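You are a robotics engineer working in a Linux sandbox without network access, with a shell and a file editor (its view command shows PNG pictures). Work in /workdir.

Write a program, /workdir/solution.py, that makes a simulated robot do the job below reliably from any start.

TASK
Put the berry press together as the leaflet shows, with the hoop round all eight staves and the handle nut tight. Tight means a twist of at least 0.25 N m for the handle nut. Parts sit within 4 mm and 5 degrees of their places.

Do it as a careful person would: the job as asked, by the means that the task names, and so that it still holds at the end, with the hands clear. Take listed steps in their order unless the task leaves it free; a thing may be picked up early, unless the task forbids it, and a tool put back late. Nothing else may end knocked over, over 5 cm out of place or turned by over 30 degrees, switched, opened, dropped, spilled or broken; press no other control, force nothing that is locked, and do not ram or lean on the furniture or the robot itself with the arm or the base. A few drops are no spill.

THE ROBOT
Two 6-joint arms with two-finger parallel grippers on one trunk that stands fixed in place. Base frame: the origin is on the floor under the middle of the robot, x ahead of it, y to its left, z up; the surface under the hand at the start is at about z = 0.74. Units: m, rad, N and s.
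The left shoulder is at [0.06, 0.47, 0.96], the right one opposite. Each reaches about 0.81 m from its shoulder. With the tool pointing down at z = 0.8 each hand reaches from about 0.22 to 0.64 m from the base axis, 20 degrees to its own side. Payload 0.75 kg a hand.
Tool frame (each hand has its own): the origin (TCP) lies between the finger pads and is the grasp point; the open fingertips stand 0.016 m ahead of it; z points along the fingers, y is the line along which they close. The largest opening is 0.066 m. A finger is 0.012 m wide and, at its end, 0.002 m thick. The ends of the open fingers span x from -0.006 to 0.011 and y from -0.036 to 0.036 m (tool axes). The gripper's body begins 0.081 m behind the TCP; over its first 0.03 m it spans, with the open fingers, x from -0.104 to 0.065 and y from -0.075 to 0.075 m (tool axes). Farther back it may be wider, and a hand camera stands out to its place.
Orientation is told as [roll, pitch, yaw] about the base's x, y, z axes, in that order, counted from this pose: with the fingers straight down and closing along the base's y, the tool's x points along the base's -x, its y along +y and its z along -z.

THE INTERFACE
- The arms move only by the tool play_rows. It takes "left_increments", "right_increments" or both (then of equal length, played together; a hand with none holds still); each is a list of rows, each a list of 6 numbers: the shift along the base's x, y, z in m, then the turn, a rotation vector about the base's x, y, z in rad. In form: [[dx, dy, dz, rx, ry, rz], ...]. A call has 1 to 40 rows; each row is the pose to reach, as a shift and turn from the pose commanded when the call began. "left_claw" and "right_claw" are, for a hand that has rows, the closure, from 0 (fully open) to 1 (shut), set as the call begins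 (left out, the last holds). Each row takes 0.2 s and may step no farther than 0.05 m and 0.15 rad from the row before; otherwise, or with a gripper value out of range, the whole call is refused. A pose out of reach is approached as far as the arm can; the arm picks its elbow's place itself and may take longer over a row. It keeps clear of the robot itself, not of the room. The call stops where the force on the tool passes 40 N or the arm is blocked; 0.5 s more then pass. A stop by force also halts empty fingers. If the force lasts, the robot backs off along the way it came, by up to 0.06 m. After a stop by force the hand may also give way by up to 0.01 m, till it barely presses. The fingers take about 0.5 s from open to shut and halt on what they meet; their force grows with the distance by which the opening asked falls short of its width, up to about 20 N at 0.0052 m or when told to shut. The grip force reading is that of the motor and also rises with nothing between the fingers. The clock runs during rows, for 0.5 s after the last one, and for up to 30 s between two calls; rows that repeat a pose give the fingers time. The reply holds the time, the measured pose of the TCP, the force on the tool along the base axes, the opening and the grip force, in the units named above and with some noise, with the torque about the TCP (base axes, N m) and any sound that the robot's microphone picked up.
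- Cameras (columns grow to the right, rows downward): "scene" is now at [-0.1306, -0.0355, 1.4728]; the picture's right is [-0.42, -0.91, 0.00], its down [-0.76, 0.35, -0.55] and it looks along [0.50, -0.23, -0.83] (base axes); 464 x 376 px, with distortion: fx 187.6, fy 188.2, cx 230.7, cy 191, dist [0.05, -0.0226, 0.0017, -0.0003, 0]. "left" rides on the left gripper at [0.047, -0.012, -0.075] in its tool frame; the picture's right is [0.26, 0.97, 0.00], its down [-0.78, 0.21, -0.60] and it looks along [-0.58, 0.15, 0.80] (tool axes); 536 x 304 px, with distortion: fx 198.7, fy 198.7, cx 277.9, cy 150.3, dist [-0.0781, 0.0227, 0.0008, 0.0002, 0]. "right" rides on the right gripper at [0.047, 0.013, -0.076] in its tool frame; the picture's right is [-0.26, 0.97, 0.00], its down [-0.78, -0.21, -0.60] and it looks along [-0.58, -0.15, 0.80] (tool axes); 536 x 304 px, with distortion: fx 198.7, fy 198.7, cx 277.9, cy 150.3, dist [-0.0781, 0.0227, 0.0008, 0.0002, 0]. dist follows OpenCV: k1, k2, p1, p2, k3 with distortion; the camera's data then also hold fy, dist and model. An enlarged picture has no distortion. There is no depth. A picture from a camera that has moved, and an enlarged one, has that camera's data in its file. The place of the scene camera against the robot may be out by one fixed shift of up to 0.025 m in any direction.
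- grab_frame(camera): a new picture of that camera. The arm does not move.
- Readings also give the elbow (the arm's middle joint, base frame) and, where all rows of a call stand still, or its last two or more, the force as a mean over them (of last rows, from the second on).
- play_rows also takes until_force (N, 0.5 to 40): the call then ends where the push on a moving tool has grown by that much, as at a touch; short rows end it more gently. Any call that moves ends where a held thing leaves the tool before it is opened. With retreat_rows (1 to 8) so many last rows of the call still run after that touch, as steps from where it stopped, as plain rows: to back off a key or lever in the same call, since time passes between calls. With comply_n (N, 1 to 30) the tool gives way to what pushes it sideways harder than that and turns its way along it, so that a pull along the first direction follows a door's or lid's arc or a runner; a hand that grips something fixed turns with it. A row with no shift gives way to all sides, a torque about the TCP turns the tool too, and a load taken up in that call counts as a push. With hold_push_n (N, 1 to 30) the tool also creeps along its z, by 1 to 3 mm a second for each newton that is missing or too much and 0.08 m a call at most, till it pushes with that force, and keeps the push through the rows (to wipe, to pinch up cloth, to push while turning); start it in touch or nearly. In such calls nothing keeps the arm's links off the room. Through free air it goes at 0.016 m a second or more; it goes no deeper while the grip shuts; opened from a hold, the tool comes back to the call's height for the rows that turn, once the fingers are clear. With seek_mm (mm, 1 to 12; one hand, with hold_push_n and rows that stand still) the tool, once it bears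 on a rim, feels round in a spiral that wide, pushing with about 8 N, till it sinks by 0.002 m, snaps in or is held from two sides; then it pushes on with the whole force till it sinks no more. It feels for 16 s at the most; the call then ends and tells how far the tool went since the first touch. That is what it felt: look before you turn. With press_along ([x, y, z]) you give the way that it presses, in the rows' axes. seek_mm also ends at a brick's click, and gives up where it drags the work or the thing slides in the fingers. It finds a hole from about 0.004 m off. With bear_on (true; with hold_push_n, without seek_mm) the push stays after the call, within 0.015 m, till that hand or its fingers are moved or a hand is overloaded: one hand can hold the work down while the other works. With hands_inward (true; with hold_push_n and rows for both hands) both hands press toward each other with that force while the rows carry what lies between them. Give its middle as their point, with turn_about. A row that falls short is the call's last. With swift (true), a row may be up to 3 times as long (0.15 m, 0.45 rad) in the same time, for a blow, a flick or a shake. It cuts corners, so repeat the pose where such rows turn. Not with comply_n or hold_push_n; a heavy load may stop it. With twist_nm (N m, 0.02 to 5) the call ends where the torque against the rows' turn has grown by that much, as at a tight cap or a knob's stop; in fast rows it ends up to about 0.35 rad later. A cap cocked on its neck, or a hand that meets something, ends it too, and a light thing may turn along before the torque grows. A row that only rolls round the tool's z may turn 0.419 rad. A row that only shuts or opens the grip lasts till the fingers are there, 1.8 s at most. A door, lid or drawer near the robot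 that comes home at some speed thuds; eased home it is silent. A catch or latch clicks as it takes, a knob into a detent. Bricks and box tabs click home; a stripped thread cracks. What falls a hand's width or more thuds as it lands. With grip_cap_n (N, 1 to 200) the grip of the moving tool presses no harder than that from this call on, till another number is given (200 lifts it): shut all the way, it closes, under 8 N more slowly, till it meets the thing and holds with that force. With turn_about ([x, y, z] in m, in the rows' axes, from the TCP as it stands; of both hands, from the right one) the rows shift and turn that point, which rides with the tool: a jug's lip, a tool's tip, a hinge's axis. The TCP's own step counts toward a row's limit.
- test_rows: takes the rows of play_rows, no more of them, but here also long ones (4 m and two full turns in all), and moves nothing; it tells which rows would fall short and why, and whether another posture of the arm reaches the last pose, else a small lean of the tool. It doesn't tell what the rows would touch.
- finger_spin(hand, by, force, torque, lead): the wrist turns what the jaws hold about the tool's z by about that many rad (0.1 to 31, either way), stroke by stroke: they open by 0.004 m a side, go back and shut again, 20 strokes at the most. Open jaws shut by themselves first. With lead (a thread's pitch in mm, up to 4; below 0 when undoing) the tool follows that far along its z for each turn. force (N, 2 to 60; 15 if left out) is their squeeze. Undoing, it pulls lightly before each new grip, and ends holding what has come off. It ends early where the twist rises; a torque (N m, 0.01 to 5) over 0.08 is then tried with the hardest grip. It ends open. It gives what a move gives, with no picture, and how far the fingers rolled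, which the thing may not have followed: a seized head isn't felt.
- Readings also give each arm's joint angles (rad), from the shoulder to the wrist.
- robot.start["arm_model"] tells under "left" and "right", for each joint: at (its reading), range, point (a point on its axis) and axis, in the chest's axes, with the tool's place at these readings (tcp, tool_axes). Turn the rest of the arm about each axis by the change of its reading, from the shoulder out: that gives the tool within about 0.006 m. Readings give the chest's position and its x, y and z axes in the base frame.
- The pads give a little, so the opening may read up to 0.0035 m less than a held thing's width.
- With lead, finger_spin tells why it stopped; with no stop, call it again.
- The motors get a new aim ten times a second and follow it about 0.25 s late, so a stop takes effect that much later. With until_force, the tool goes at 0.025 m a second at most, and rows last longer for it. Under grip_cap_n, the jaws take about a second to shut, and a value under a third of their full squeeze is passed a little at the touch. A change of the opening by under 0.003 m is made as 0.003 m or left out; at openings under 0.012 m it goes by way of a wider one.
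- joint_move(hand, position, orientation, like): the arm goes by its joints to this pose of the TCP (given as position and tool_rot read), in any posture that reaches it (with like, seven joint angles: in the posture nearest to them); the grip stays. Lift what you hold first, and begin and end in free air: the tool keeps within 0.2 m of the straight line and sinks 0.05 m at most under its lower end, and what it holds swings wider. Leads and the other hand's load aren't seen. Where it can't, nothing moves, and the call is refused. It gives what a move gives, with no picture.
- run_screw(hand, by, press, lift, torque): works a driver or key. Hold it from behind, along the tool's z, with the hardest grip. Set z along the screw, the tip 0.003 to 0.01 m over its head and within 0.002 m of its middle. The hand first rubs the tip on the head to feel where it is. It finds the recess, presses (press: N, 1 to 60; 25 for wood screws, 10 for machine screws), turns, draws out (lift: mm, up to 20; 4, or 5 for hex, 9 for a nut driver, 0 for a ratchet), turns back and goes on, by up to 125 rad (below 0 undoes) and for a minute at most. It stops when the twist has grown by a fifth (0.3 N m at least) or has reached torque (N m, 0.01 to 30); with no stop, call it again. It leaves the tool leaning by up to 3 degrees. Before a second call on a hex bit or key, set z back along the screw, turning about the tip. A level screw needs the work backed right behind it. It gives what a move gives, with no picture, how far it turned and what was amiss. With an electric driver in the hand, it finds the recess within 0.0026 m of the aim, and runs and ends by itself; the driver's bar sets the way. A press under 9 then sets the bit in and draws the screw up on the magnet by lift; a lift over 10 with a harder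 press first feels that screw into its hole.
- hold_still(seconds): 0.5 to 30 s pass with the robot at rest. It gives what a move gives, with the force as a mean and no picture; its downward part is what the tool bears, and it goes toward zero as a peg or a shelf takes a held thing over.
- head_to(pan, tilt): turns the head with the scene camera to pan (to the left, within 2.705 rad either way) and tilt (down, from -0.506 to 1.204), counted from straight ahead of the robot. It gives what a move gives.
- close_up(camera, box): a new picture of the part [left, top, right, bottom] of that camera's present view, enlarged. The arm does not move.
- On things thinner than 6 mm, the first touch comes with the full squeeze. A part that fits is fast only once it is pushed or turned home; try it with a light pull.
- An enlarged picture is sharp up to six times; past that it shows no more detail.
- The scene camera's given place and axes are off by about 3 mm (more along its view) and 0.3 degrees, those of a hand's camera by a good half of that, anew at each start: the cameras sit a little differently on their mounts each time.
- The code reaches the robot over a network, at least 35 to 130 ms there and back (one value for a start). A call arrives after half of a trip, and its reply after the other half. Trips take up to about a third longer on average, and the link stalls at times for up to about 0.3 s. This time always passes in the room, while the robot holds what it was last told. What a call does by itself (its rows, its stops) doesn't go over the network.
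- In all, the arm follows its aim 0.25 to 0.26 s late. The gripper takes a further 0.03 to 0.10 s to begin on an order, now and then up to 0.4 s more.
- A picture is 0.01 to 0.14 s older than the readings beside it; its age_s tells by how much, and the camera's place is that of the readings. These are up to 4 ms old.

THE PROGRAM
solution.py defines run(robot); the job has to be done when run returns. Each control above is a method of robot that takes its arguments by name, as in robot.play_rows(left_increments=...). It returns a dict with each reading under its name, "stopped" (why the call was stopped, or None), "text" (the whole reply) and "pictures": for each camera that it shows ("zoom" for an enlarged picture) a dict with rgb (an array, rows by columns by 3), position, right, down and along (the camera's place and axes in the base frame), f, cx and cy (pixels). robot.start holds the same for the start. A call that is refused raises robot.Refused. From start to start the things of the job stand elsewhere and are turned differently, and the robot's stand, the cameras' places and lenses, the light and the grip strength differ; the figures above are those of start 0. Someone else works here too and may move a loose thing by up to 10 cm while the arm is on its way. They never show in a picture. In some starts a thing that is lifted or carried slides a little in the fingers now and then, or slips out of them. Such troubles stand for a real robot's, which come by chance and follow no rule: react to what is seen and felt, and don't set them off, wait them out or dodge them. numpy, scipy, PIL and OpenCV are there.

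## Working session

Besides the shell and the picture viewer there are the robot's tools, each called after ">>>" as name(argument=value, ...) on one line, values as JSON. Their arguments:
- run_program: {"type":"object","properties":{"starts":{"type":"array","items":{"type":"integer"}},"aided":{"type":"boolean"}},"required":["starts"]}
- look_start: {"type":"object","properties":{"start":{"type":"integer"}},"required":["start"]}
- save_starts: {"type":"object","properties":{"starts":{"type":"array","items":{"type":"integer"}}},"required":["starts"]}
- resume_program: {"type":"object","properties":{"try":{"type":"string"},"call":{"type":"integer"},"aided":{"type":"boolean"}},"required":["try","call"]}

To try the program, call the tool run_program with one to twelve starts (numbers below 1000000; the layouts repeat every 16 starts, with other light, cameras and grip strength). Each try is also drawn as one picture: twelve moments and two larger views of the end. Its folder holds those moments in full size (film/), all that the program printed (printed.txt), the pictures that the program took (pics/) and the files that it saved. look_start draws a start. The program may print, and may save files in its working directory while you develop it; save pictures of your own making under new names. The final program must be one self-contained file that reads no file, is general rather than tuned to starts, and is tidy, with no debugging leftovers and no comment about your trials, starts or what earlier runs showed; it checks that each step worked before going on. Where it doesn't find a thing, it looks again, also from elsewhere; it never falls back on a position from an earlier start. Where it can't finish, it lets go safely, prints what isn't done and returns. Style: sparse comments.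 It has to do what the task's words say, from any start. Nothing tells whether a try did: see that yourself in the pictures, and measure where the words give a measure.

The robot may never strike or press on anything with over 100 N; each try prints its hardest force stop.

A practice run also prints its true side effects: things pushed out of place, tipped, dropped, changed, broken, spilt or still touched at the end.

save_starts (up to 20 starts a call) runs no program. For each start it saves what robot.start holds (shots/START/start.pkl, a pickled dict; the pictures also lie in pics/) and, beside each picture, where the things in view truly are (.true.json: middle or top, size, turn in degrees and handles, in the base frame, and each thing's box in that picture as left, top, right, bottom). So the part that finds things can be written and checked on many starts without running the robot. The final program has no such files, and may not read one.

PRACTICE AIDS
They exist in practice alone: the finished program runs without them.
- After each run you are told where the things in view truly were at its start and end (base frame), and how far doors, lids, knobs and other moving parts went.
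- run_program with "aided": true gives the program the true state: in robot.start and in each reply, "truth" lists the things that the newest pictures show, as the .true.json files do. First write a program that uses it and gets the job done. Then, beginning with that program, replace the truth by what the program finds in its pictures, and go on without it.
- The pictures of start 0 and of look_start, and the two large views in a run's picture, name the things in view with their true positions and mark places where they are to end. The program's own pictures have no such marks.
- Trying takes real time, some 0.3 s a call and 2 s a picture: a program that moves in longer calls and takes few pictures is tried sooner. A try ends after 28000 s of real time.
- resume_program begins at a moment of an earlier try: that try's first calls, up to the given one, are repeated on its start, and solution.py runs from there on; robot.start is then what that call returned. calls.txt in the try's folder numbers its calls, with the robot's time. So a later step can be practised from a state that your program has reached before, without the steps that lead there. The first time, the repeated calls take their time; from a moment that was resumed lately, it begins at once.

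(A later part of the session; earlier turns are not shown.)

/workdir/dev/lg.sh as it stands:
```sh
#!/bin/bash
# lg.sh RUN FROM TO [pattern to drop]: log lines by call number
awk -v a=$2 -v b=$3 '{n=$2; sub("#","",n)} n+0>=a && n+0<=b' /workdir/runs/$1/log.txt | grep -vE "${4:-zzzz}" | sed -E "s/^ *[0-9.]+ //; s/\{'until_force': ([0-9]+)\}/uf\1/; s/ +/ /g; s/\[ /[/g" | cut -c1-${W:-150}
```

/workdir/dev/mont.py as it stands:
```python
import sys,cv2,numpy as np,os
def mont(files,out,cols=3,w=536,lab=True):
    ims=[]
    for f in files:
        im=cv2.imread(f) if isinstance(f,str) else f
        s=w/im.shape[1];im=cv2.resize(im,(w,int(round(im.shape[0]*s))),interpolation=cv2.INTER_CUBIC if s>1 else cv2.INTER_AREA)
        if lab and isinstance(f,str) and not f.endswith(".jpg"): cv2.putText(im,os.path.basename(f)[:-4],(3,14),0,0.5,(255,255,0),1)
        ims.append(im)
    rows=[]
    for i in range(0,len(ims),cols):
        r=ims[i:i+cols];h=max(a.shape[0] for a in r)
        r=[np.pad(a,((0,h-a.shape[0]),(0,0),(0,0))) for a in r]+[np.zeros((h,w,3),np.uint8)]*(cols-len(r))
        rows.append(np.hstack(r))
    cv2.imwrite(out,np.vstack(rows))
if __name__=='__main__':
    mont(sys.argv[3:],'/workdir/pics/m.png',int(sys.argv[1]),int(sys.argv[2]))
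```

View /workdir/pics/m.png

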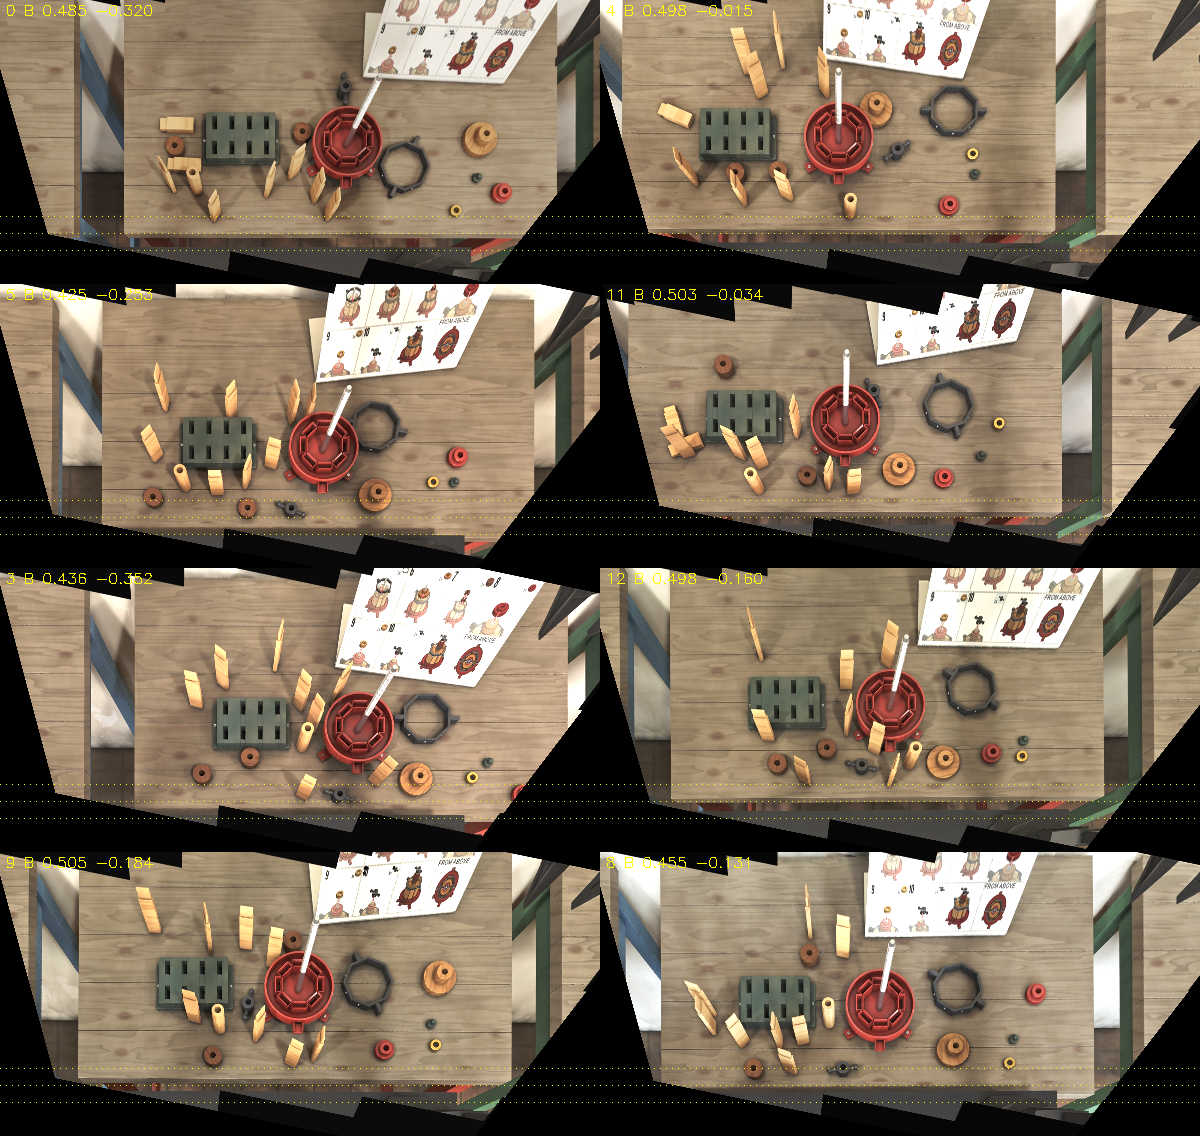

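```bash
cd /workdir && W=170 dev/lg.sh 021_start4 246 264 "refit"; W=170 dev/lg.sh 021_start4 294 307 "refit"; ls runs/021_start4/v02[4-6]* runs/021_start4/v0[23][90]* runs/021_start4/v031*; python3 dev/mont.py 3 420 runs/021_start4/v025*.jpg runs/021_start4/v026[0-4]*.jpg runs/021_start4/v029[4-9]*.jpg runs/021_start4/v031[0-2]*.jpg runs/021_start4/v051[5-9]*.jpg
```

```text
#246 play l 6 uf8 err [-0.8 -0.1 -0.1] [0. -0.3 -0.3] q 2.04 0.88 F [1.9 -1.8 3.6] gap 21.8 
#246 feel left -0.2 [-0.8 -0.1 -0.1]
#247 play l 3 err [-0.1 -0. -0.2] [-0. 0. -0.] q 2.04 0.88 F [2.8 -1.5 4.9] gap 4.8 
#248 play l 4 err [-0.1 -0.2 -1.9] [-0. 0.2 0. ] q 2.01 0.97 F [0. -0.3 -5.6] gap 4.8 
#249 load sup 0.95 seen 117 [0.2 0.3 0.1] [0.1 0.1 0.2] truth [5.1 0.6 0.2]
#250 play l 19 err [1.9 6.1 -6. ] [-0.1 0.5 -0.4] q 1.36 1.22 F [0.9 -1.7 3.4] gap 4.8 
#251 load sup 0.92 seen 118 [0.2 -0.1 0.3] [-0. 0. -0.2] truth [-1.2 2.5 -0.9]
#252 play l 2 err [1.7 0.9 0.6] [0. 0.3 -0.2] q 1.35 1.19 F [-5.2 11.5 -0.1] gap 4.8 
#253 play l 1 err [0.2 -1.1 0.9] [-0.1 -0.2 0.3] q 1.35 1.18 F [1.1 -1.5 2.2] gap 4.8 
#254 play l 4 uf5 err [-0.7 -0.9 6.5] [0.2 -0.1 0.3] q 1.35 1.17 F [-1.7 2. -0.7] gap 4.8 STOP
#255 play l 2 uf5 err [-1.6 1.3 6.7] [0.5 0.1 0.2] q 1.36 1.17 F [-2.8 5.2 -0.8] gap 4.8 STOP
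#256 play l 1 err [-1.4 1.9 3.6] [0.4 0.5 0.3] q 1.36 1.17 F [-4.3 8.4 7.1] gap 4.8 
#256 feel left 6.3 [-2. 2.3 6.5]
#256 lower [-2. 2.3 -1.5]
#257 play l 3 err [0.4 0.5 0.2] [0.1 -0.1 -0.1] q 1.36 1.17 F [-0.2 1.4 -0.2] gap 13.7 
#258 ! play_rows heard: thud, thud
#258 play l 6 err [1.1 -3.6 -7.2] [0. 0.3 0.1] q 1.26 1.32 F [0.4 -1.4 -4.6] gap 13.7 
#258 PICK stave right at [258.4 1.9 790. ] rest 0 w 6 tilt 34 skew 0 cost 0.9 to [537.1 -56.2 776. ] None real 518
#259 play l 17 err [1.7 -3.7 12.1] [0.2 -1.4 -0.4] q 1.61 1.89 F [5.2 -0.2 4.5] gap 13.7 
#260 play r 19 err [-2.1 -2.2 -7.8] [-0.2 0.7 0.5] q 1.74 0.79 F [2.1 1.1 3.5] gap 22.2 
#261 play r 1 err [1. -1.8 -4.1] [-0.4 0.3 0. ] q 1.73 0.79 F [-0.1 -0.5 -5.7] gap 22.2 
#262 play r 1 err [2.6 1.3 1.5] [0.1 -0.3 -0.5] q 1.72 0.79 F [4.3 2.8 -4.4] gap 22.2 
#263 play r 1 err [-0.1 0.3 1. ] [-0. 0.3 -0.2] q 1.72 0.80 F [6.6 9.7 -2.5] gap 22.2 
#264 TROUBLE the stave is not where it was
#264 FREE [(None, 13.7), (None, 22.2)]
#294 play l 1 err [-0.2 1.3 1. ] [0.2 -0.1 0.2] q 0.91 0.66 F [6.7 -1.3 -5.2] gap 48.8 
#295 play l 3 err [-0.2 -0. 0.4] [-0.1 -0. 0.4] q 0.91 0.66 F [10.4 -2.9 0.2] gap 31.8 
#296 play l 4 err [0.7 0.4 -3.2] [0. 0.4 0.2] q 0.87 0.72 F [0.5 -0.3 -6.2] gap 31.8 
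#297 load sup 0.96 seen 92 [-0.4 2.2 0.1] [-0.7 0.1 -0.7] truth [2. -1.5 -1.6]
#298 play l 23 err [8.2 -4.1 22.7] [2.4 2.3 0.8] q 1.27 1.82 F [9.1 -0.5 6. ] gap 31.8 
#299 play l 23 err [-3.5 3.3 -7. ] [2.5 0.7 -0. ] q 1.50 1.23 F [0.8 0. 3.1] gap 31.8 
#300 load sup 0.96 seen 92 [0. 0.1 -0.6] [-0.2 -0.2 0.2] truth [-1.1 2.7 -0.7]
#301 play l 2 err [-2.5 0.5 0.2] [0.3 -0.5 0. ] q 1.53 1.18 F [1.5 -2.2 2.4] gap 31.8 
#302 play l 1 err [-0.5 0.2 0.8] [-0.4 0.2 -0. ] q 1.53 1.18 F [-8.2 6.3 1.7] gap 31.8 
#303 play l 4 uf5 err [1.8 -1.5 6.9] [-0.6 -0.2 0.3] q 1.52 1.16 F [-3.8 3.6 -1. ] gap 31.8 STOP
#304 play l 2 uf5 err [2. -0.8 6.5] [-0.3 -0.1 -0.1] q 1.52 1.17 F [-6.3 6.6 0.8] gap 31.8 STOP
#305 play l 1 err [2.1 -0.3 3.5] [-0.1 -0. -0.1] q 1.52 1.18 F [-3.8 6.3 7.4] gap 31.8 
#305 feel left 6.3 [1.9 -0.5 6.4]
#305 lower [1.9 -0.5 -1.6]
#306 play l 3 err [-1.9 1.5 -5.1] [0.6 0.2 -0.4] q 1.52 1.18 F [-3.7 3.9 1.9] gap 41.1 
#307 ! play_rows heard: thud
#307 play l 6 err [0.5 -2.8 -2.6] [0.4 0.5 0.2] q 1.46 1.31 F [-1.3 0.3 -5.7] gap 41.1 
#307 PICK stave right at [261.9 -0.5 790. ] rest 0 w 6 tilt 24 skew 0 cost 2.5 to [537.1 -56.2 776. ] None real 618
runs/021_start4/v0205_refit.jpg
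runs/021_start4/v0208_refit.jpg
runs/021_start4/v0241_refit.jpg
runs/021_start4/v0245_refit.jpg
runs/021_start4/v0249_load.jpg
runs/021_start4/v0251_load.jpg
runs/021_start4/v0264_refit.jpg
runs/021_start4/v0297_load.jpg
runs/021_start4/v0300_load.jpg
runs/021_start4/v0312_refit.jpg
```

View /workdir/pics/m.png

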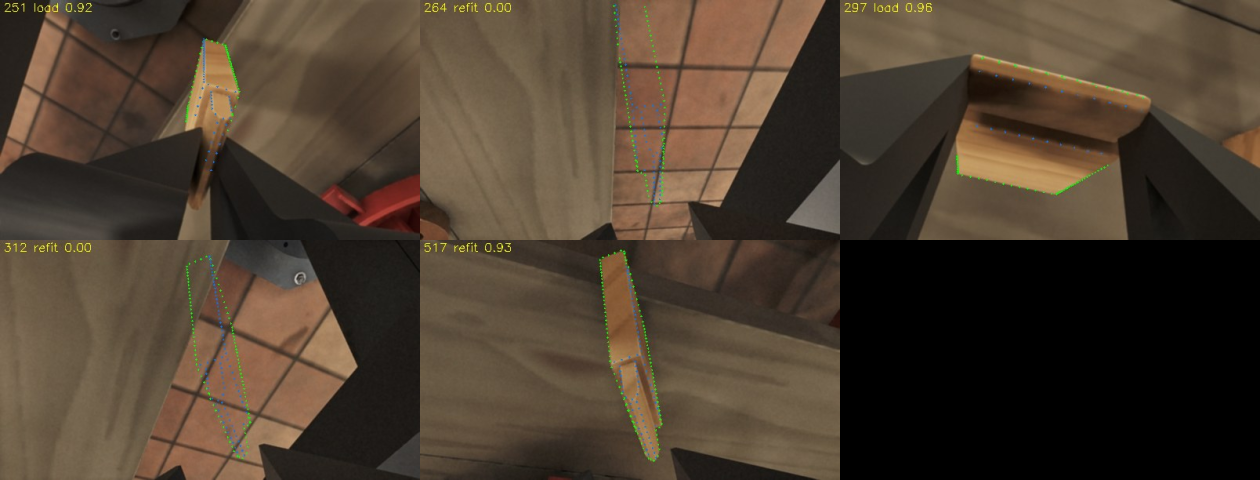

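```bash
cd /workdir && W=150 dev/lg.sh 021_start11 137 200 "refit"; 
```

```text
#137 play r 7 err [-0.6 -0.8 -8.7] [-0.5 0.6 -0.4] q 1.13 1.03 F [15.7 8.1 -3.2] gap 13.9 
#137 placed truth [-0.6 -0.6 0. ]
#137 PICK stave left at [438.4 432.6 790. ] rest 0 w 6 tilt 34 skew 0 cost 1.4 to [543.7 7.2 776. ] None real 334
#138 play r 17 err [1. 2.9 19. ] [1.1 1.8 1.4] q 1.54 1.96 F [7.1 -0.3 5.9] gap 13.9 
#139 play l 18 err [-5.5 2.1 -6.3] [1.4 2.4 -0.3] q 1.58 1.53 F [-7.6 4.6 2.1] gap 21.6 
#140 play l 1 err [0.5 0.3 -1.8] [0.1 -0.1 0.3] q 1.58 1.51 F [3.6 -0.7 -3.4] gap 21.6 
#142 play l 4 err [4.1 0.1 2.4] [-0.8 -0.8 0.2] q 1.67 1.39 F [0.9 -1.3 2.8] gap 21.6 
#143 play l 1 err [0. -0.8 0.1] [0. -0.1 -0.2] q 1.68 1.40 F [0.8 0.7 2.3] gap 21.6 
#145 play l 5 uf8 err [0.2 0.5 0.4] [-0.1 -0. -0.1] q 1.73 1.33 F [1.1 -0.8 3. ] gap 21.6 
#145 feel left 0.1 [0.2 0.5 0.4]
#146 play l 3 err [-0.4 0.7 -1. ] [0.2 0.1 0.1] q 1.73 1.33 F [-0.8 0.3 2.5] gap 4.8 
#147 play l 4 err [1.3 -0.5 -1.6] [0.1 0.1 0.5] q 1.70 1.41 F [0.8 0.1 -5.9] gap 4.8 
#148 load sup 0.87 seen 96 [-0.7 -0. 0.9] [-0.5 -0.1 -0. ] truth [1.1 -2.5 0.9]
#149 play r 2 err [-1. 0.2 0.8] [-0. -0.1 -0.2] q 1.65 1.87 F [6.5 0. 5.7] gap 13.9 
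#150 play l 17 err [0.1 -2.9 -2.8] [-0.4 2.1 -0.1] q 1.19 1.30 F [-10.4 6.5 -3.2] gap 4.8 
#151 play l 16 err [-0.1 3.3 -8.2] [-0. 1.5 -0.9] q 0.88 0.85 F [-11.4 10.5 -0.6] gap 4.8 
#152 load sup 0.76 seen 88 [6.4 -3.3 -4.7] [0.4 2.6 -1.8] truth [-9.1 6.1 5.8]
#153 play l 1 err [0. 2.2 -2.2] [0. 0.2 0.4] q 0.96 0.73 F [12.9 -12.1 0.5] gap 4.8 
#154 press sup 0.90 seen 175 [-0.6 0.3 -0.7] [0.1 0.3 -0.2]
#155 load sup 0.75 seen 85 [0.7 -0.1 -0.4] [-0. 0.1 -0. ] truth [-9.3 6.1 5. ]
#156 play l 1 err [0.1 0.7 2.7] [0. -0.1 0.1] q 0.95 0.74 F [-13.8 13.2 -0.4] gap 4.8 
#157 play l 1 err [0.5 0.3 2.6] [-0.1 -0.2 0.1] q 0.95 0.73 F [-9.3 10. 2.6] gap 4.8 
#158 play l 1 err [1.8 -0.8 2.3] [-0.3 -0.4 0.1] q 0.94 0.73 F [-10.8 12.2 3. ] gap 4.8 
#159 play l 1 err [1.9 -2. 1.9] [-0.3 -0.6 0.1] q 0.94 0.72 F [-2.5 3.6 5.2] gap 4.8 
#160 play l 1 err [-0. -0.8 2. ] [-0.2 -0.4 -0.1] q 0.95 0.73 F [8.2 -10. 3.6] gap 4.8 
#161 play l 8 uf6 err [-0.1 -0.8 18.6] [-0.2 -0.4 -0.1] q 0.95 0.72 F [-4.4 3.8 -0.4] gap 4.8 STOP
#162 play l 1 err [0.1 -0.6 3.4] [-0.3 -0.3 0.1] q 0.94 0.73 F [-9. 9.5 1.8] gap 4.8 
#162 feel left 18.5 [1. -1.8 18.4]
#163 play l 1 err [0.8 -0.9 -3.2] [-0. 0.1 -0. ] q 0.94 0.74 F [12.1 -12.5 -0.8] gap 4.8 
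#164 load sup 0.75 seen 105 [0.6 1.7 -0.2] [-0.4 0.1 0.8] truth [-7.7 4.5 4.9]
#165 play l 1 err [0.6 0.8 1.8] [0.3 -0.2 0. ] q 0.96 0.73 F [13.2 -13.6 1. ] gap 4.8 
#166 play l 1 err [0.5 0.9 1.8] [0.1 -0.4 0.1] q 0.97 0.72 F [10.8 -10.2 3.1] gap 4.8 
#167 play l 1 err [0.7 0.5 1.7] [-0.1 0.3 0.3] q 0.95 0.73 F [-12.2 10. 1.1] gap 4.8 
#168 play l 1 err [1.1 -0.4 1.8] [-0.1 0. -0.3] q 0.95 0.73 F [4.5 -3.7 5.8] gap 4.8 
#169 play l 1 err [1.6 -0.5 1.8] [-0.4 -0.6 -0.3] q 0.97 0.71 F [10.5 -8.8 5.3] gap 4.8 
#170 play l 8 uf6 err [1.7 -0.6 18.5] [-0.4 -0.8 -0.2] q 0.97 0.70 F [-4.5 3.6 -1.5] gap 4.8 STOP
#171 play l 1 err [-0.5 -0.2 3.3] [-0.2 -0.3 0.1] q 0.95 0.72 F [-12.6 11.5 1.5] gap 4.8 
#171 feel left 18.3 [1.9 -1.5 18.2]
#172 play l 1 err [0.8 1.5 -0.9] [0.3 0.3 0.1] q 0.94 0.74 F [-11.7 13.2 -0.8] gap 4.8 
#173 load sup 0.75 seen 87 [0.5 -0.4 -0.5] [-0. 0.1 -0.2] truth [-7.8 4.5 4.5]
#174 play l 1 err [0.2 -1.1 2.5] [-0.3 -0.1 -0.3] q 0.92 0.74 F [-5.9 6.1 3.7] gap 4.8 
#175 play l 1 err [1.6 -1.7 2.1] [-0.5 -0.5 0.3] q 0.92 0.73 F [-5.4 6.6 4.3] gap 4.8 
#176 play l 1 err [1.6 -1.5 2. ] [-0.6 -0.4 0.1] q 0.92 0.73 F [9.4 -8.2 7.6] gap 4.8 
#177 play l 1 err [0.5 0.6 1.4] [-0. -0.1 -0.2] q 0.93 0.74 F [-1. 1.7 6.3] gap 4.8 
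#178 play l 1 err [0.4 1.4 1.6] [0.2 0. 0.4] q 0.92 0.74 F [0.7 0.7 7.8] gap 4.8 
#179 play l 8 uf6 err [2.2 0. 18.2] [-0.5 -0.6 0.3] q 0.93 0.72 F [3.1 -2.9 0.4] gap 4.8 STOP
#180 play l 1 err [-0.1 -0.4 3.3] [-0.1 -0.2 0. ] q 0.94 0.73 F [1.9 -1.7 3.1] gap 4.8 
#180 feel left 17.7 [0.6 0.7 17.7]
#181 play l 1 err [-0.8 2. -4.2] [0.7 0.8 0.2] q 0.94 0.75 F [11.5 -9.2 0.2] gap 4.8 
#182 load sup 0.76 seen 84 [-0.4 -0.6 -0.7] [0.1 0.1 -0.3] truth [-8.1 5.5 5.1]
#183 play l 1 err [-1.5 -0.2 1.7] [-0.2 0.4 -0.1] q 0.95 0.73 F [10.1 -10.5 3. ] gap 4.8 
#184 play l 1 err [-0.1 -0.4 1.8] [0.1 -0.4 0.1] q 0.95 0.72 F [-0.7 1.5 4.4] gap 4.8 
#185 play l 1 err [0.9 -0. 1.8] [-0.2 -0.1 0. ] q 0.95 0.72 F [-0.2 -1.2 3.8] gap 4.8 
#186 play l 1 err [0.7 -0.3 1.7] [-0.1 -0.4 -0.2] q 0.95 0.72 F [-1.7 1.1 4.6] gap 4.8 
#187 play l 1 err [0.7 -0.2 1.7] [-0.1 -0.3 0. ] q 0.95 0.72 F [-10.9 10.8 3.1] gap 4.8 
#188 play l 8 uf6 err [0.7 -0.2 18.4] [-0.1 -0.2 0.1] q 0.95 0.72 F [-4.7 5. -0.6] gap 4.8 STOP
#189 play l 1 err [0.4 -0.6 3.5] [-0.3 -0.4 0. ] q 0.94 0.72 F [-11. 9.9 2. ] gap 4.8 
#189 feel left 18.3 [2. -1.3 18.2]
#190 play l 1 err [1.8 1.6 -3.5] [0.4 0.2 0.1] q 0.94 0.73 F [2.5 -1. -4.3] gap 4.8 
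#191 press sup 0.89 seen 170 [-0.7 0.5 -0.7] [0.1 0.2 -0.2]
#192 load sup 0.76 seen 84 [0.3 -0.3 -0.8] [0. 0.1 -0.1] truth [-8. 5.8 5.7]
#193 play l 1 err [1.2 1.4 2.3] [-0. -0.2 0.3] q 0.95 0.72 F [12.3 -10.3 2.1] gap 4.8 
#194 play l 1 err [0.2 -0.1 2.3] [-0.2 -0.4 -0.2] q 0.95 0.71 F [-8.4 8.5 2.5] gap 4.8 
#195 play l 1 err [0.3 -0.4 2.3] [-0.1 -0.3 -0.1] q 0.95 0.72 F [-10.4 11.9 2.3] gap 4.8 
#196 play l 1 err [0.3 -0.5 2.3] [-0.1 -0.2 0.3] q 0.95 0.72 F [-8.3 9.2 2.7] gap 4.8 
#197 play l 1 err [0.8 -1.1 2.2] [-0.4 -0. 0.1] q 0.94 0.72 F [5.5 -4.3 8.6] gap 4.8 
#198 play l 8 uf6 err [2.5 -1.9 18.8] [-1. -0.9 -0.2] q 0.96 0.69 F [-4. 3.5 -0.7] gap 4.8 STOP
#199 play l 1 err [1.1 -0.2 3.7] [-0.6 -0.5 -0. ] q 0.95 0.71 F [-10.3 11.5 1. ] gap 4.8 
#199 feel left 19.2 [2.6 -2.5 19. ]
#200 play l 1 err [-0.2 -2.2 -2.5] [0.1 0.1 0. ] q 0.93 0.73 F [1.6 -2.2 -2.9] gap 4.8 
```

```bash
cd /workdir && for s in 5 0 8 3; do echo == $s; W=130 dev/lg.sh 021_start$s 0 9999 "play|refit|load sup|press |press\(|feel|lower|cal |found|placed|FREE" | sed 's/ real.*//' | awk 'NR<=34'; done
```

```text
== 5
#66 BASE [425.2 -253.2 740. ] -0.20446549583736906 true shift [-18.8 -3.2 0. ]
#66 PICK sleeve right at [344.6 145.1 775. ] rest 0 w 34 tilt 54 skew 0 cost 3.7 to [425.2 -253.2 776. ] None
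#101 PICK stave right at [404.4 -110.1 790. ] rest 0 w 6 tilt 24 skew 0 cost 0.4 to [483.2 -253.4 776. ] None
#135 PICK stave right at [323.7 48.7 790. ] rest 0 w 6 tilt 24 skew 0 cost 0.4 to [466. -294.4 776. ] None
#164 PICK stave right at [350.7 -37.4 790. ] rest 0 w 6 tilt 34 skew 0 cost 0.7 to [425.4 -195.2 776. ] None
#197 PICK stave right at [545.2 -168.4 790. ] rest 0 w 6 tilt 24 skew 0 cost 2.9 to [466.3 -212.3 776. ] None
#229 PICK stave right at [546.2 6.3 790. ] rest 0 w 33 tilt 44 skew 0 cost 3.9 to [367.2 -253. 776. ] None
#243 TROUBLE the fingers met something on their way
#262 PICK stave right at [546.4 6.3 790. ] rest 0 w 33 tilt 34 skew 0 cost 4.1 to [367.2 -253. 776. ] None
#291 PICK stave right at [535.7 -214.5 790. ] rest 0 w 6 tilt 12 skew 0 cost 4.4 to [425. -311.2 776. ] None
#324 PICK stave left at [431.7 227.8 790. ] rest 0 w 6 tilt 0 skew 0 cost 5.6 to [260. 40. 740.] 0
#344 PICK stave right at [259.3 41.1 790. ] rest 0 w 6 tilt 24 skew 0 cost 1.6 to [384. -294.1 776. ] None
#465 TROUBLE the stave does not go in
#488 PICK stave right at [328.5 -69.3 790. ] rest 0 w 6 tilt 12 skew 0 cost 3.0 to [384. -294.1 776. ] None
#501 TROUBLE the fingers met something on their way
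#520 PICK stave right at [328.6 -69.3 790. ] rest 0 w 6 tilt 12 skew 0 cost 3.1 to [384. -294.1 776. ] None
#547 PICK stave left at [587.6 201.1 790. ] rest 0 w 6 tilt 24 skew 0 cost 7.1 to [340. 0. 740.] 0
#572 PICK stave right at [341. -2. 790.] rest 0 w 6 tilt 24 skew 0 cost 2.8 to [384.3 -212. 776. ] None
#598 PICK hoop right at [514.5 -418. 748. ] rest 0 w 34 tilt 0 skew 0 cost 5.0 to [425.2 -253.2 871. ] None
#630 PICK pressing disc right at [312.3 -418.8 754. ] rest 0 w 44 tilt 24 skew 0 cost 0.7 to [425.2 -253.2 846. ] None
#753 TROUBLE the pressing disc does not go in
#776 PICK pressing disc right at [538.5 -399. 754. ] rest 0 w 44 tilt 34 skew 0 cost 2.0 to [425.2 -253.2 846. ] None
#784 TROUBLE the fingers met something on their way
#803 PICK pressing disc right at [538.7 -399.2 754. ] rest 0 w 44 tilt 12 skew 0 cost 2.7 to [425.2 -253.2 846. ] None
#930 TROUBLE the pressing disc does not go in
#953 PICK pressing disc right at [499.5 -476.4 754. ] rest 0 w 44 tilt 34 skew 0 cost 2.8 to [425.2 -253.2 846. ] None
#1065 TROUBLE the pressing disc does not go in
#1092 PICK pressing disc right at [420.2 -438.4 754. ] rest 0 w 44 tilt 0 skew 0 cost 3.2 to [425.2 -253.2 846. ] None
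#1212 TROUBLE the pressing disc does not go in
#1235 PICK pressing disc right at [419.6 -480.8 754. ] rest 0 w 44 tilt 24 skew 0 cost 3.6 to [425.2 -253.2 846. ] None
#1238 TROUBLE the pressing disc is not where it was
#1257 PICK pressing disc right at [443.7 -420.1 754. ] rest 0 w 44 tilt 44 skew 0 cost 3.6 to [425.2 -253.2 846. ] None
#1394 TROUBLE the pressing disc does not go in
#1420 PICK pressing disc right at [460.2 -499. 754. ] rest 0 w 44 tilt 34 skew 0 cost 5.0 to [425.2 -253.2 846. ] None
== 0
#63 BASE [484.8 -319.7 740. ] 0.5950278247492785 true shift [-9.8 -20.3 0. ]
#63 PICK sleeve right at [381.7 110.4 775. ] rest 0 w 34 tilt 44 skew 0 cost 3.0 to [484.8 -319.7 776. ] None
#93 PICK spacer right at [541.2 -201.2 749. ] rest 0 w 54 tilt 12 skew 0 cost -1.0 to [260. 0. 740.] 0
#113 PICK handle nut right at [667.8 -326.2 752. ] rest 0 w 34 tilt 24 skew 0 cost -1.0 to [260. -120. 740.] 0
#131 PICK stave right at [424.8 -176.3 790. ] rest 0 w 6 tilt 24 skew 0 cost 0.4 to [542.8 -319.1 776. ] None
#159 PICK stave right at [356. -237.9 790. ] rest 0 w 6 tilt 24 skew 0 cost 0.4 to [526.2 -360.3 776. ] None
#187 PICK stave right at [371.6 -105.5 790. ] rest 0 w 33 tilt 0 skew 0 cost 0.7 to [484.2 -261.7 776. ] None
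#218 PICK stave right at [305.2 -279.5 790. ] rest 0 w 6 tilt 24 skew 0 cost 1.9 to [525.4 -278.2 776. ] None
#251 PICK stave right at [301. 53.1 790. ] rest 0 w 33 tilt 24 skew 0 cost 1.1 to [426.8 -320.3 776. ] None
#275 PICK stave left at [388.9 185.6 790. ] rest 0 w 6 tilt 0 skew 0 cost 4.6 to [340. 0. 740.] 0
#297 PICK stave right at [340.5 1.7 790. ] rest 0 w 6 tilt 24 skew 0 cost 0.6 to [485.4 -377.7 776. ] None
#332 PICK stave left at [569.9 169. 746. ] rest 1 w 33 tilt 46 skew 0 cost 7.5 to [380. 0. 740.] 0
#358 PICK stave right at [381. -0.5 790. ] rest 0 w 6 tilt 24 skew 0 cost 1.6 to [444.2 -361.1 776. ] None
#371 TROUBLE the fingers met something on their way
#388 PICK stave right at [384. 2.4 790. ] rest 0 w 6 tilt 24 skew 0 cost 2.3 to [444.2 -361.1 776. ] None
#402 TROUBLE the fingers met something on their way
#419 PICK stave right at [384.1 2.4 790. ] rest 0 w 6 tilt 34 skew 0 cost 3.2 to [444.2 -361.1 776. ] None
#445 PICK stave left at [450.4 146.5 746. ] rest 1 w 37 tilt 20 skew 0 cost 10.1 to [360. -10. 746.] 1
#460 TROUBLE the stave cannot be set down as it is held
#461 TROUBLE the stave cannot be set down as it is held
#462 TROUBLE the stave cannot be set down as it is held
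#463 TROUBLE the stave cannot be set down as it is held
#464 TROUBLE the stave cannot be set down as it is held
#465 TROUBLE the stave cannot be set down as it is held
#466 TROUBLE the stave cannot be set down as it is held
#467 TROUBLE the stave cannot be set down as it is held
#468 TROUBLE the stave cannot be set down as it is held
#469 TROUBLE the stave cannot be set down as it is held
#470 TROUBLE the stave cannot be set down as it is held
#471 TROUBLE the stave cannot be set down as it is held
#472 TROUBLE the stave cannot be set down as it is held
#473 TROUBLE the stave cannot be set down as it is held
#474 TROUBLE the stave cannot be set down as it is held
#475 TROUBLE the stave cannot be set down as it is held
== 8
#67 BASE [454.6 -131. 740. ] 0.6008387179400634 true shift [9. 18.6 0. ]
#67 PICK sleeve right at [438.8 13.8 775. ] rest 0 w 34 tilt 34 skew 0 cost 0.9 to [454.6 -131. 776. ] None
#107 PICK stave left at [293.2 128. 790. ] rest 0 w 6 tilt 49 skew 0 cost 2.4 to [495.2 -89.5 776. ] None
#234 TROUBLE the stave does not go in
#261 PICK stave left at [341.6 362.6 758.5] rest 2 w 6 tilt 41 skew 0 cost 2.7 to [495.2 -89.5 776. ] None
#310 PICK stave right at [379.7 91.3 790. ] rest 0 w 6 tilt 34 skew 0 cost 0.8 to [454. -73. 776.] None
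#342 PICK stave right at [641.2 -27.1 790. ] rest 0 w 6 tilt 49 skew -26 cost 5.1 to [512.6 -130.4 776. ] None
#373 PICK stave left at [421.1 357.5 790. ] rest 0 w 6 tilt 0 skew 0 cost 4.8 to [260. 80. 740.] 0
#397 PICK stave right at [261.3 80. 790. ] rest 0 w 6 tilt 34 skew 0 cost 0.8 to [496. -171.6 776. ] None
#520 TROUBLE the stave does not go in
#543 PICK stave right at [257.5 -94.8 790. ] rest 0 w 6 tilt 34 skew 0 cost 0.9 to [496. -171.6 776. ] None
#568 PICK stave right at [377.8 159.5 790. ] rest 0 w 33 tilt 44 skew 0 cost 1.9 to [396.6 -131.6 776. ] None
#595 PICK stave left at [375.5 269.2 790. ] rest 0 w 6 tilt 0 skew 0 cost 4.4 to [260. 80. 740.] 0
#620 PICK stave right at [260.9 81.1 790. ] rest 0 w 6 tilt 24 skew 0 cost 0.4 to [455.2 -189. 776. ] None
#658 PICK stave left at [466.4 370.3 790. ] rest 0 w 6 tilt 0 skew 0 cost 5.6 to [260. 80. 740.] 0
#680 PICK stave right at [259.2 82.3 790. ] rest 0 w 6 tilt 24 skew 0 cost 1.6 to [413.1 -90.4 776. ] None
#691 TROUBLE the fingers met something on their way
#710 PICK stave right at [257.4 84.2 790. ] rest 0 w 6 tilt 24 skew 0 cost 2.3 to [414. -172.4 776. ] None
#744 PICK stave left at [707. 70. 790.] rest 0 w 6 tilt 76 skew -40 cost 22.3 to [360. 20. 740.] 0
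#773 PICK stave right at [361.5 19.8 790. ] rest 0 w 6 tilt 12 skew 0 cost 3.5 to [413.1 -90.4 776. ] None
#808 PICK hoop right at [533. -364.8 748. ] rest 0 w 34 tilt 0 skew 0 cost 5.0 to [454.6 -131. 871. ] None
#843 PICK pressing disc right at [352.4 -352.9 754. ] rest 0 w 44 tilt 24 skew 0 cost 0.6 to [454.6 -131. 846. ] None
#874 PICK spacer left at [293.4 235.4 749. ] rest 0 w 54 tilt 54 skew 0 cost 5.3 to [454.6 -131. 874. ] None
#878 TROUBLE the spacer is not where it was
#897 PICK spacer left at [293.2 235.3 749. ] rest 0 w 54 tilt 0 skew 0 cost 5.3 to [340. 60. 740.] 0
#917 PICK spacer right at [340.3 59.9 749. ] rest 0 w 54 tilt 12 skew 0 cost 1.3 to [454.6 -131. 874. ] None
#950 PICK spacer left at [631.2 71.2 749. ] rest 0 w 54 tilt 34 skew 0 cost 12.8 to [360. 20. 740.] 0
#972 PICK spacer right at [360. 19.8 749. ] rest 0 w 54 tilt 24 skew 0 cost 1.9 to [454.6 -131. 892. ] None
#1001 PICK thrust head right at [522. -601.4 748. ] rest 0 w 36 tilt 12 skew 0 cost 0.3 to [454.6 -131. 910. ] None
#1032 PICK brass ring right at [314.9 -522.6 744. ] rest 0 w 32 tilt 24 skew 0 cost 5.4 to [454.6 -131. 926. ] None
#1062 PICK handle nut right at [293. -27.1 752. ] rest 0 w 34 tilt 12 skew 0 cost 0.3 to [454.6 -131. 946. ] None
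#1072 TROUBLE the fingers met something on their way
#1091 PICK handle nut right at [293. -27.1 752. ] rest 0 w 34 tilt 12 skew 0 cost 0.3 to [454.6 -131. 946. ] None
#1120 NUT sup 0.89 [([0.445, -0.15, 0.958], 0.0, 0)]
== 3
#66 BASE [435.9 -352.4 740. ] -0.19878481095228165 true shift [-8.9 -2.4 0. ]
#66 PICK sleeve right at [415.1 -203.3 775. ] rest 0 w 34 tilt 34 skew 0 cost 0.9 to [435.9 -352.4 776. ] None
#98 PICK stave right at [265.3 -203.4 790. ] rest 0 w 6 tilt 24 skew 0 cost 0.4 to [493.9 -352.6 776. ] None
#130 PICK stave right at [554.6 -301.5 790. ] rest 0 w 6 tilt 24 skew 0 cost 0.4 to [476.8 -393.5 776. ] None
#173 PICK stave right at [468.5 -229.5 790. ] rest 0 w 33 tilt 0 skew 0 cost 0.7 to [436.1 -294.4 776. ] None
#206 PICK stave right at [533.8 -193.4 790. ] rest 0 w 6 tilt 24 skew 0 cost 1.6 to [477.1 -311.5 776. ] None
#235 PICK stave right at [309.7 -417.3 790. ] rest 0 w 6 tilt 24 skew 0 cost 0.6 to [377.9 -352.2 776. ] None
#259 PICK stave right at [659.2 -126.6 790. ] rest 0 w 6 tilt 49 skew 13 cost 4.4 to [394.7 -393.2 776. ] None
#291 PICK stave left at [538.6 110.6 790. ] rest 0 w 33 tilt 24 skew 0 cost 7.0 to [260. 0. 740.] 0
#315 PICK stave right at [262.2 -0.6 790. ] rest 0 w 6 tilt 24 skew 0 cost 2.0 to [435.7 -410.4 776. ] None
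#325 TROUBLE the fingers met something on their way
#345 PICK stave right at [260.1 -2.4 790. ] rest 0 w 6 tilt 24 skew 0 cost 2.3 to [395. -311.2 776. ] None
#385 PICK stave left at [600. 32.6 790. ] rest 0 w 33 tilt 44 skew 0 cost 9.0 to [260. 0. 740.] 0
#397 TROUBLE the fingers met something on their way
#417 PICK stave left at [600.1 32.6 790. ] rest 0 w 33 tilt 34 skew 0 cost 10.7 to [260. 0. 740.] 0
#426 TROUBLE the fingers met something on their way
#446 PICK stave right at [600.1 32.6 790. ] rest 0 w 6 tilt 54 skew 0 cost 10.9 to [260. 0. 740.] 0
#471 PICK stave right at [260.3 1.8 790. ] rest 0 w 6 tilt 12 skew 0 cost 2.5 to [435.7 -410.4 776. ] None
#504 PICK hoop right at [492. -568. 748.] rest 0 w 34 tilt 14 skew 0 cost 5.4 to [435.9 -352.4 871. ] None
#531 PICK pressing disc right at [313.1 -540. 754. ] rest 0 w 44 tilt 24 skew 0 cost 0.8 to [435.9 -352.4 846. ] None
#559 PICK spacer right at [373.6 -48.2 749. ] rest 0 w 54 tilt 0 skew 0 cost 1.2 to [435.9 -352.4 874. ] None
#592 PICK spacer right at [324.5 93.5 749. ] rest 0 w 54 tilt 24 skew 0 cost 1.9 to [435.9 -352.4 892. ] None
#601 TROUBLE the fingers met something on their way
#621 PICK spacer right at [325.3 93.2 749. ] rest 0 w 54 tilt 24 skew 0 cost 1.9 to [435.9 -352.4 892. ] None
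#656 PICK thrust head right at [268.3 -857.5 748. ] rest 0 w 36 tilt 0 skew 0 cost 0.2 to [435.9 -352.4 910. ] None
#683 PICK brass ring right at [319.3 -709.2 744. ] rest 0 w 32 tilt 0 skew 0 cost 5.0 to [435.9 -352.4 926. ] None
#706 PICK handle nut right at [261.9 -309.4 752. ] rest 0 w 34 tilt 24 skew 0 cost 0.6 to [435.9 -352.4 946. ] None
#731 NUT sup 0.95 [([0.445, -0.35, 0.958], 45.0, 0)]
#731 gap 10.61 yaw 44
#731 CRANK 1729
#743 NUT sup 0.93 [([0.445, -0.35, 0.948], 111.0, 0)]
#743 gap 1.28 yaw 112
#743 TWIST
#758 tight False
```

```bash
cd /workdir && W=150 dev/lg.sh 021_start5 610 660 "refit"; python3 dev/mont.py 4 400 runs/021_start5/v06[12]*.jpg runs/021_start5/v06[45]*.jpg
```

```text
#610 play r 1 err [-0.9 -0.2 -0.9] [0.2 0.1 -0.2] q 1.59 0.89 F [2.2 -0.2 -5.1] gap 49.9 
#611 play r 3 err [-0.7 -0.1 0.7] [-0.1 0.4 -0.2] q 1.58 0.90 F [4.5 0.4 0.2] gap 33.5 
#612 play r 4 err [-4. 0.3 -8. ] [0.1 1. -0. ] q 1.58 0.96 F [0.1 0.1 -10.1] gap 33.5 
#613 load sup 0.89 seen 72 [0.5 -0.1 -0.2] [-0.2 0. -0.3] truth [-1.2 -0.9 0.5]
#614 play r 20 err [11.4 -0.8 7.8] [2.1 0.3 -0.2] q 1.45 1.82 F [-8.3 0.6 -10.9] gap 33.5 
#615 play r 20 err [-7. 1.8 -6. ] [-0. 3.3 0.3] q 1.14 1.58 F [-12. -9.9 -7.6] gap 33.5 
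#616 load sup 0.77 seen 67 [-0.3 0. -0.1] [-0. 0. 0.] truth [-0.7 -0.2 1.6]
#617 play r 8 err [1.3 0.4 3.4] [0.2 -0.2 0.3] q 1.35 1.29 F [1.3 0.7 1.1] gap 33.5 
#618 press sup 0.87 seen 325 [0. 0.8 0.3] [0. 0.1 0.1]
#619 press(scene) sup 0.81 seen 803 [0.3 -0.1 -0.3] [-0.1 0. 0.1]
#620 load sup 0.76 seen 250 [0.3 -0.2 0.8] [0.5 0. 0.2] truth [-0. 0.3 -0.3]
#621 play r 1 err [2.9 -1.5 0.2] [0. -0.2 0. ] q 1.36 1.28 F [-0.2 -0.2 -0.7] gap 33.5 
#622 play r 1 err [-0. -1.4 -2.4] [-0.2 0.2 0. ] q 1.36 1.28 F [2.5 1.5 -1.3] gap 33.5 
#623 play r 1 err [-1.6 -1.4 -2.5] [-0.3 0.6 -0.1] q 1.36 1.29 F [-2.2 -2.3 -6.9] gap 33.5 
#624 play r 1 err [0.4 -0.7 -0.8] [-0.2 -0. -0.2] q 1.36 1.28 F [-1.5 -1.4 -7.1] gap 33.5 
#625 play r 1 err [0.4 2.4 -0.6] [0.3 -0. -0.2] q 1.35 1.28 F [4.1 3.2 -4.9] gap 33.5 
#626 play r 3 err [-1.5 -0.3 0.9] [0. -0.1 0.5] q 1.38 1.25 F [1.5 1.9 -0.5] gap 33.5 
#627 play r 1 err [-0.2 -1.9 -0.9] [-0.2 0.2 -0. ] q 1.38 1.26 F [-11.9 -8.5 -5.1] gap 33.5 
#628 play r 1 err [0.2 0.1 -0.2] [-0.1 -0. -0.1] q 1.37 1.26 F [-10.7 -8.5 -3.9] gap 33.5 
#629 play r 3 err [0.3 0.7 0.1] [-0. -0.1 0. ] q 1.37 1.26 F [-4. -3.6 -0.9] gap 41.7 
#630 play r 7 err [1.3 2.6 -0.7] [-0.1 -0.1 -0.2] q 1.24 1.43 F [0.7 -0.7 -5.7] gap 41.7 
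#630 placed truth [-2. 1. 46.]
#630 PICK pressing disc right at [312.3 -418.8 754. ] rest 0 w 44 tilt 24 skew 0 cost 0.7 to [425.2 -253.2 846. ] None real 1216
#631 play r 14 err [0.1 0.1 10.8] [-0.4 -0.8 -0.5] q 2.08 1.13 F [2.1 0.8 4. ] gap 59.7 
#632 play r 1 err [-1.2 0.6 0. ] [-0.1 0.3 -0.2] q 2.08 1.12 F [-7.3 1.8 2.4] gap 59.7 
#634 play r 4 err [0.9 -0.7 1.2] [0.3 -0.2 0.2] q 2.13 1.01 F [2. 0. 3.1] gap 59.7 
#636 play r 6 uf8 err [0.7 -0.3 -1.2] [-0.1 -0. 0.4] q 2.17 0.91 F [2.9 -0.5 2.6] gap 59.7 
#636 feel left -0.8 [0.7 -0.3 -1.2]
#637 play r 1 err [-0.7 0.1 -1.8] [-0.2 0.1 -0.4] q 2.18 0.91 F [7.2 -1.1 -4.7] gap 59.7 
#638 play r 1 err [-1.6 0.1 0.4] [-0.1 0.3 -0.3] q 2.18 0.92 F [-1.6 -0.3 -5.4] gap 59.7 
#639 play r 1 err [0.2 -0.1 0. ] [-0.1 -0.2 0. ] q 2.17 0.91 F [-1.3 0.1 -1.4] gap 59.7 
#640 play r 3 err [0.3 0.1 0.1] [0. -0.2 0.2] q 2.17 0.91 F [-1.6 1. -0.8] gap 42.1 
#641 play r 4 err [0.3 -1.3 0.2] [-0.2 0.1 0.3] q 2.17 1.00 F [-1.8 0. -6.5] gap 42.1 
#642 load sup 0.92 seen 140 [1.6 -0.3 -0.3] [-0. -0. 0.1] truth [-0.7 0.6 0.5]
#643 play r 26 err [4.1 -1.6 -8. ] [-1.8 1.3 0.2] q 1.74 0.98 F [1.1 0.7 3. ] gap 42.1 
#644 load sup 0.92 seen 140 [0.2 -0. 0.1] [-0.2 -0.1 0.1] truth [-0.4 -0.6 -0.3]
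#645 play r 1 err [0.5 0.1 -0.7] [0.1 0.4 0.2] q 1.78 0.93 F [10.4 5.1 1.8] gap 42.1 
#646 press sup 0.13 seen 84 [2.4 1.6 0.8] [0.1 -0.3 0.1]
#647 load sup 0.92 seen 140 [0. 0. 0.] [-0.1 -0.1 0. ] truth [-0.8 -0.6 -0.3]
#648 play r 1 err [-0.8 -1.1 -0.6] [0.1 0. -0.3] q 1.80 0.91 F [8.1 3.7 0.9] gap 42.1 
#649 play r 1 err [-0.8 -0.6 -0.3] [0. -0. -0.1] q 1.80 0.91 F [-7.2 -5.9 -4.3] gap 42.1 
#650 play r 1 err [-0.1 0.9 2.2] [0. 0.1 -0.1] q 1.79 0.92 F [-9.1 -5.4 -3.9] gap 42.1 
#651 play r 1 err [1.4 0.3 1.6] [0. -0.2 0.3] q 1.79 0.91 F [0.9 1.3 3.3] gap 42.1 
#652 play r 1 err [0.2 -1.5 -1.8] [-0.1 -0. -0. ] q 1.80 0.91 F [4.6 2. 2.9] gap 42.1 
#653 play r 7 uf6 err [-0.5 -0.5 2.4] [0.1 -0.7 -0.1] q 1.84 0.85 F [2.5 -0.4 3.9] gap 42.1 
#653 feel left 2.4 [-0.2 -0.5 2.4]
#654 play r 20 uf8 err [1.4 0.4 14.1] [0.4 -0.7 -0.2] q 1.98 0.59 F [0. 0.8 -1.2] gap 42.1 STOP
#655 play r 3 uf8 err [1.7 0.4 14. ] [0.4 -0.8 -0.1] q 1.98 0.58 F [-0.8 -0.6 -0.5] gap 42.1 STOP
#656 play r 1 err [1.5 0.5 3.6] [0.2 -0.5 -0. ] q 1.97 0.59 F [-8.5 -5. 4.4] gap 42.1 
#656 feel left 14.1 [1.7 0.5 14.1]
#656 lower [1.7 0.5 9.1]
#657 play r 11 err [-0.3 -0.9 -5.3] [-0.5 0.8 -0.2] q 1.78 0.93 F [0.4 -0.2 -7.2] gap 42.1 
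#658 load sup 0.94 seen 140 [0.1 0.1 -0.2] [-0.2 0.1 0.2] truth [-0.7 -0.5 0.2]
#659 play r 1 err [0.8 -0.4 2.2] [0.2 -0.1 -0.1] q 1.79 0.91 F [9.7 6. 0.6] gap 42.1 
#660 play r 1 err [-0.2 -0.5 -0.1] [0.2 0. 0.1] q 1.80 0.91 F [6.2 3.4 1.2] gap 42.1 
```

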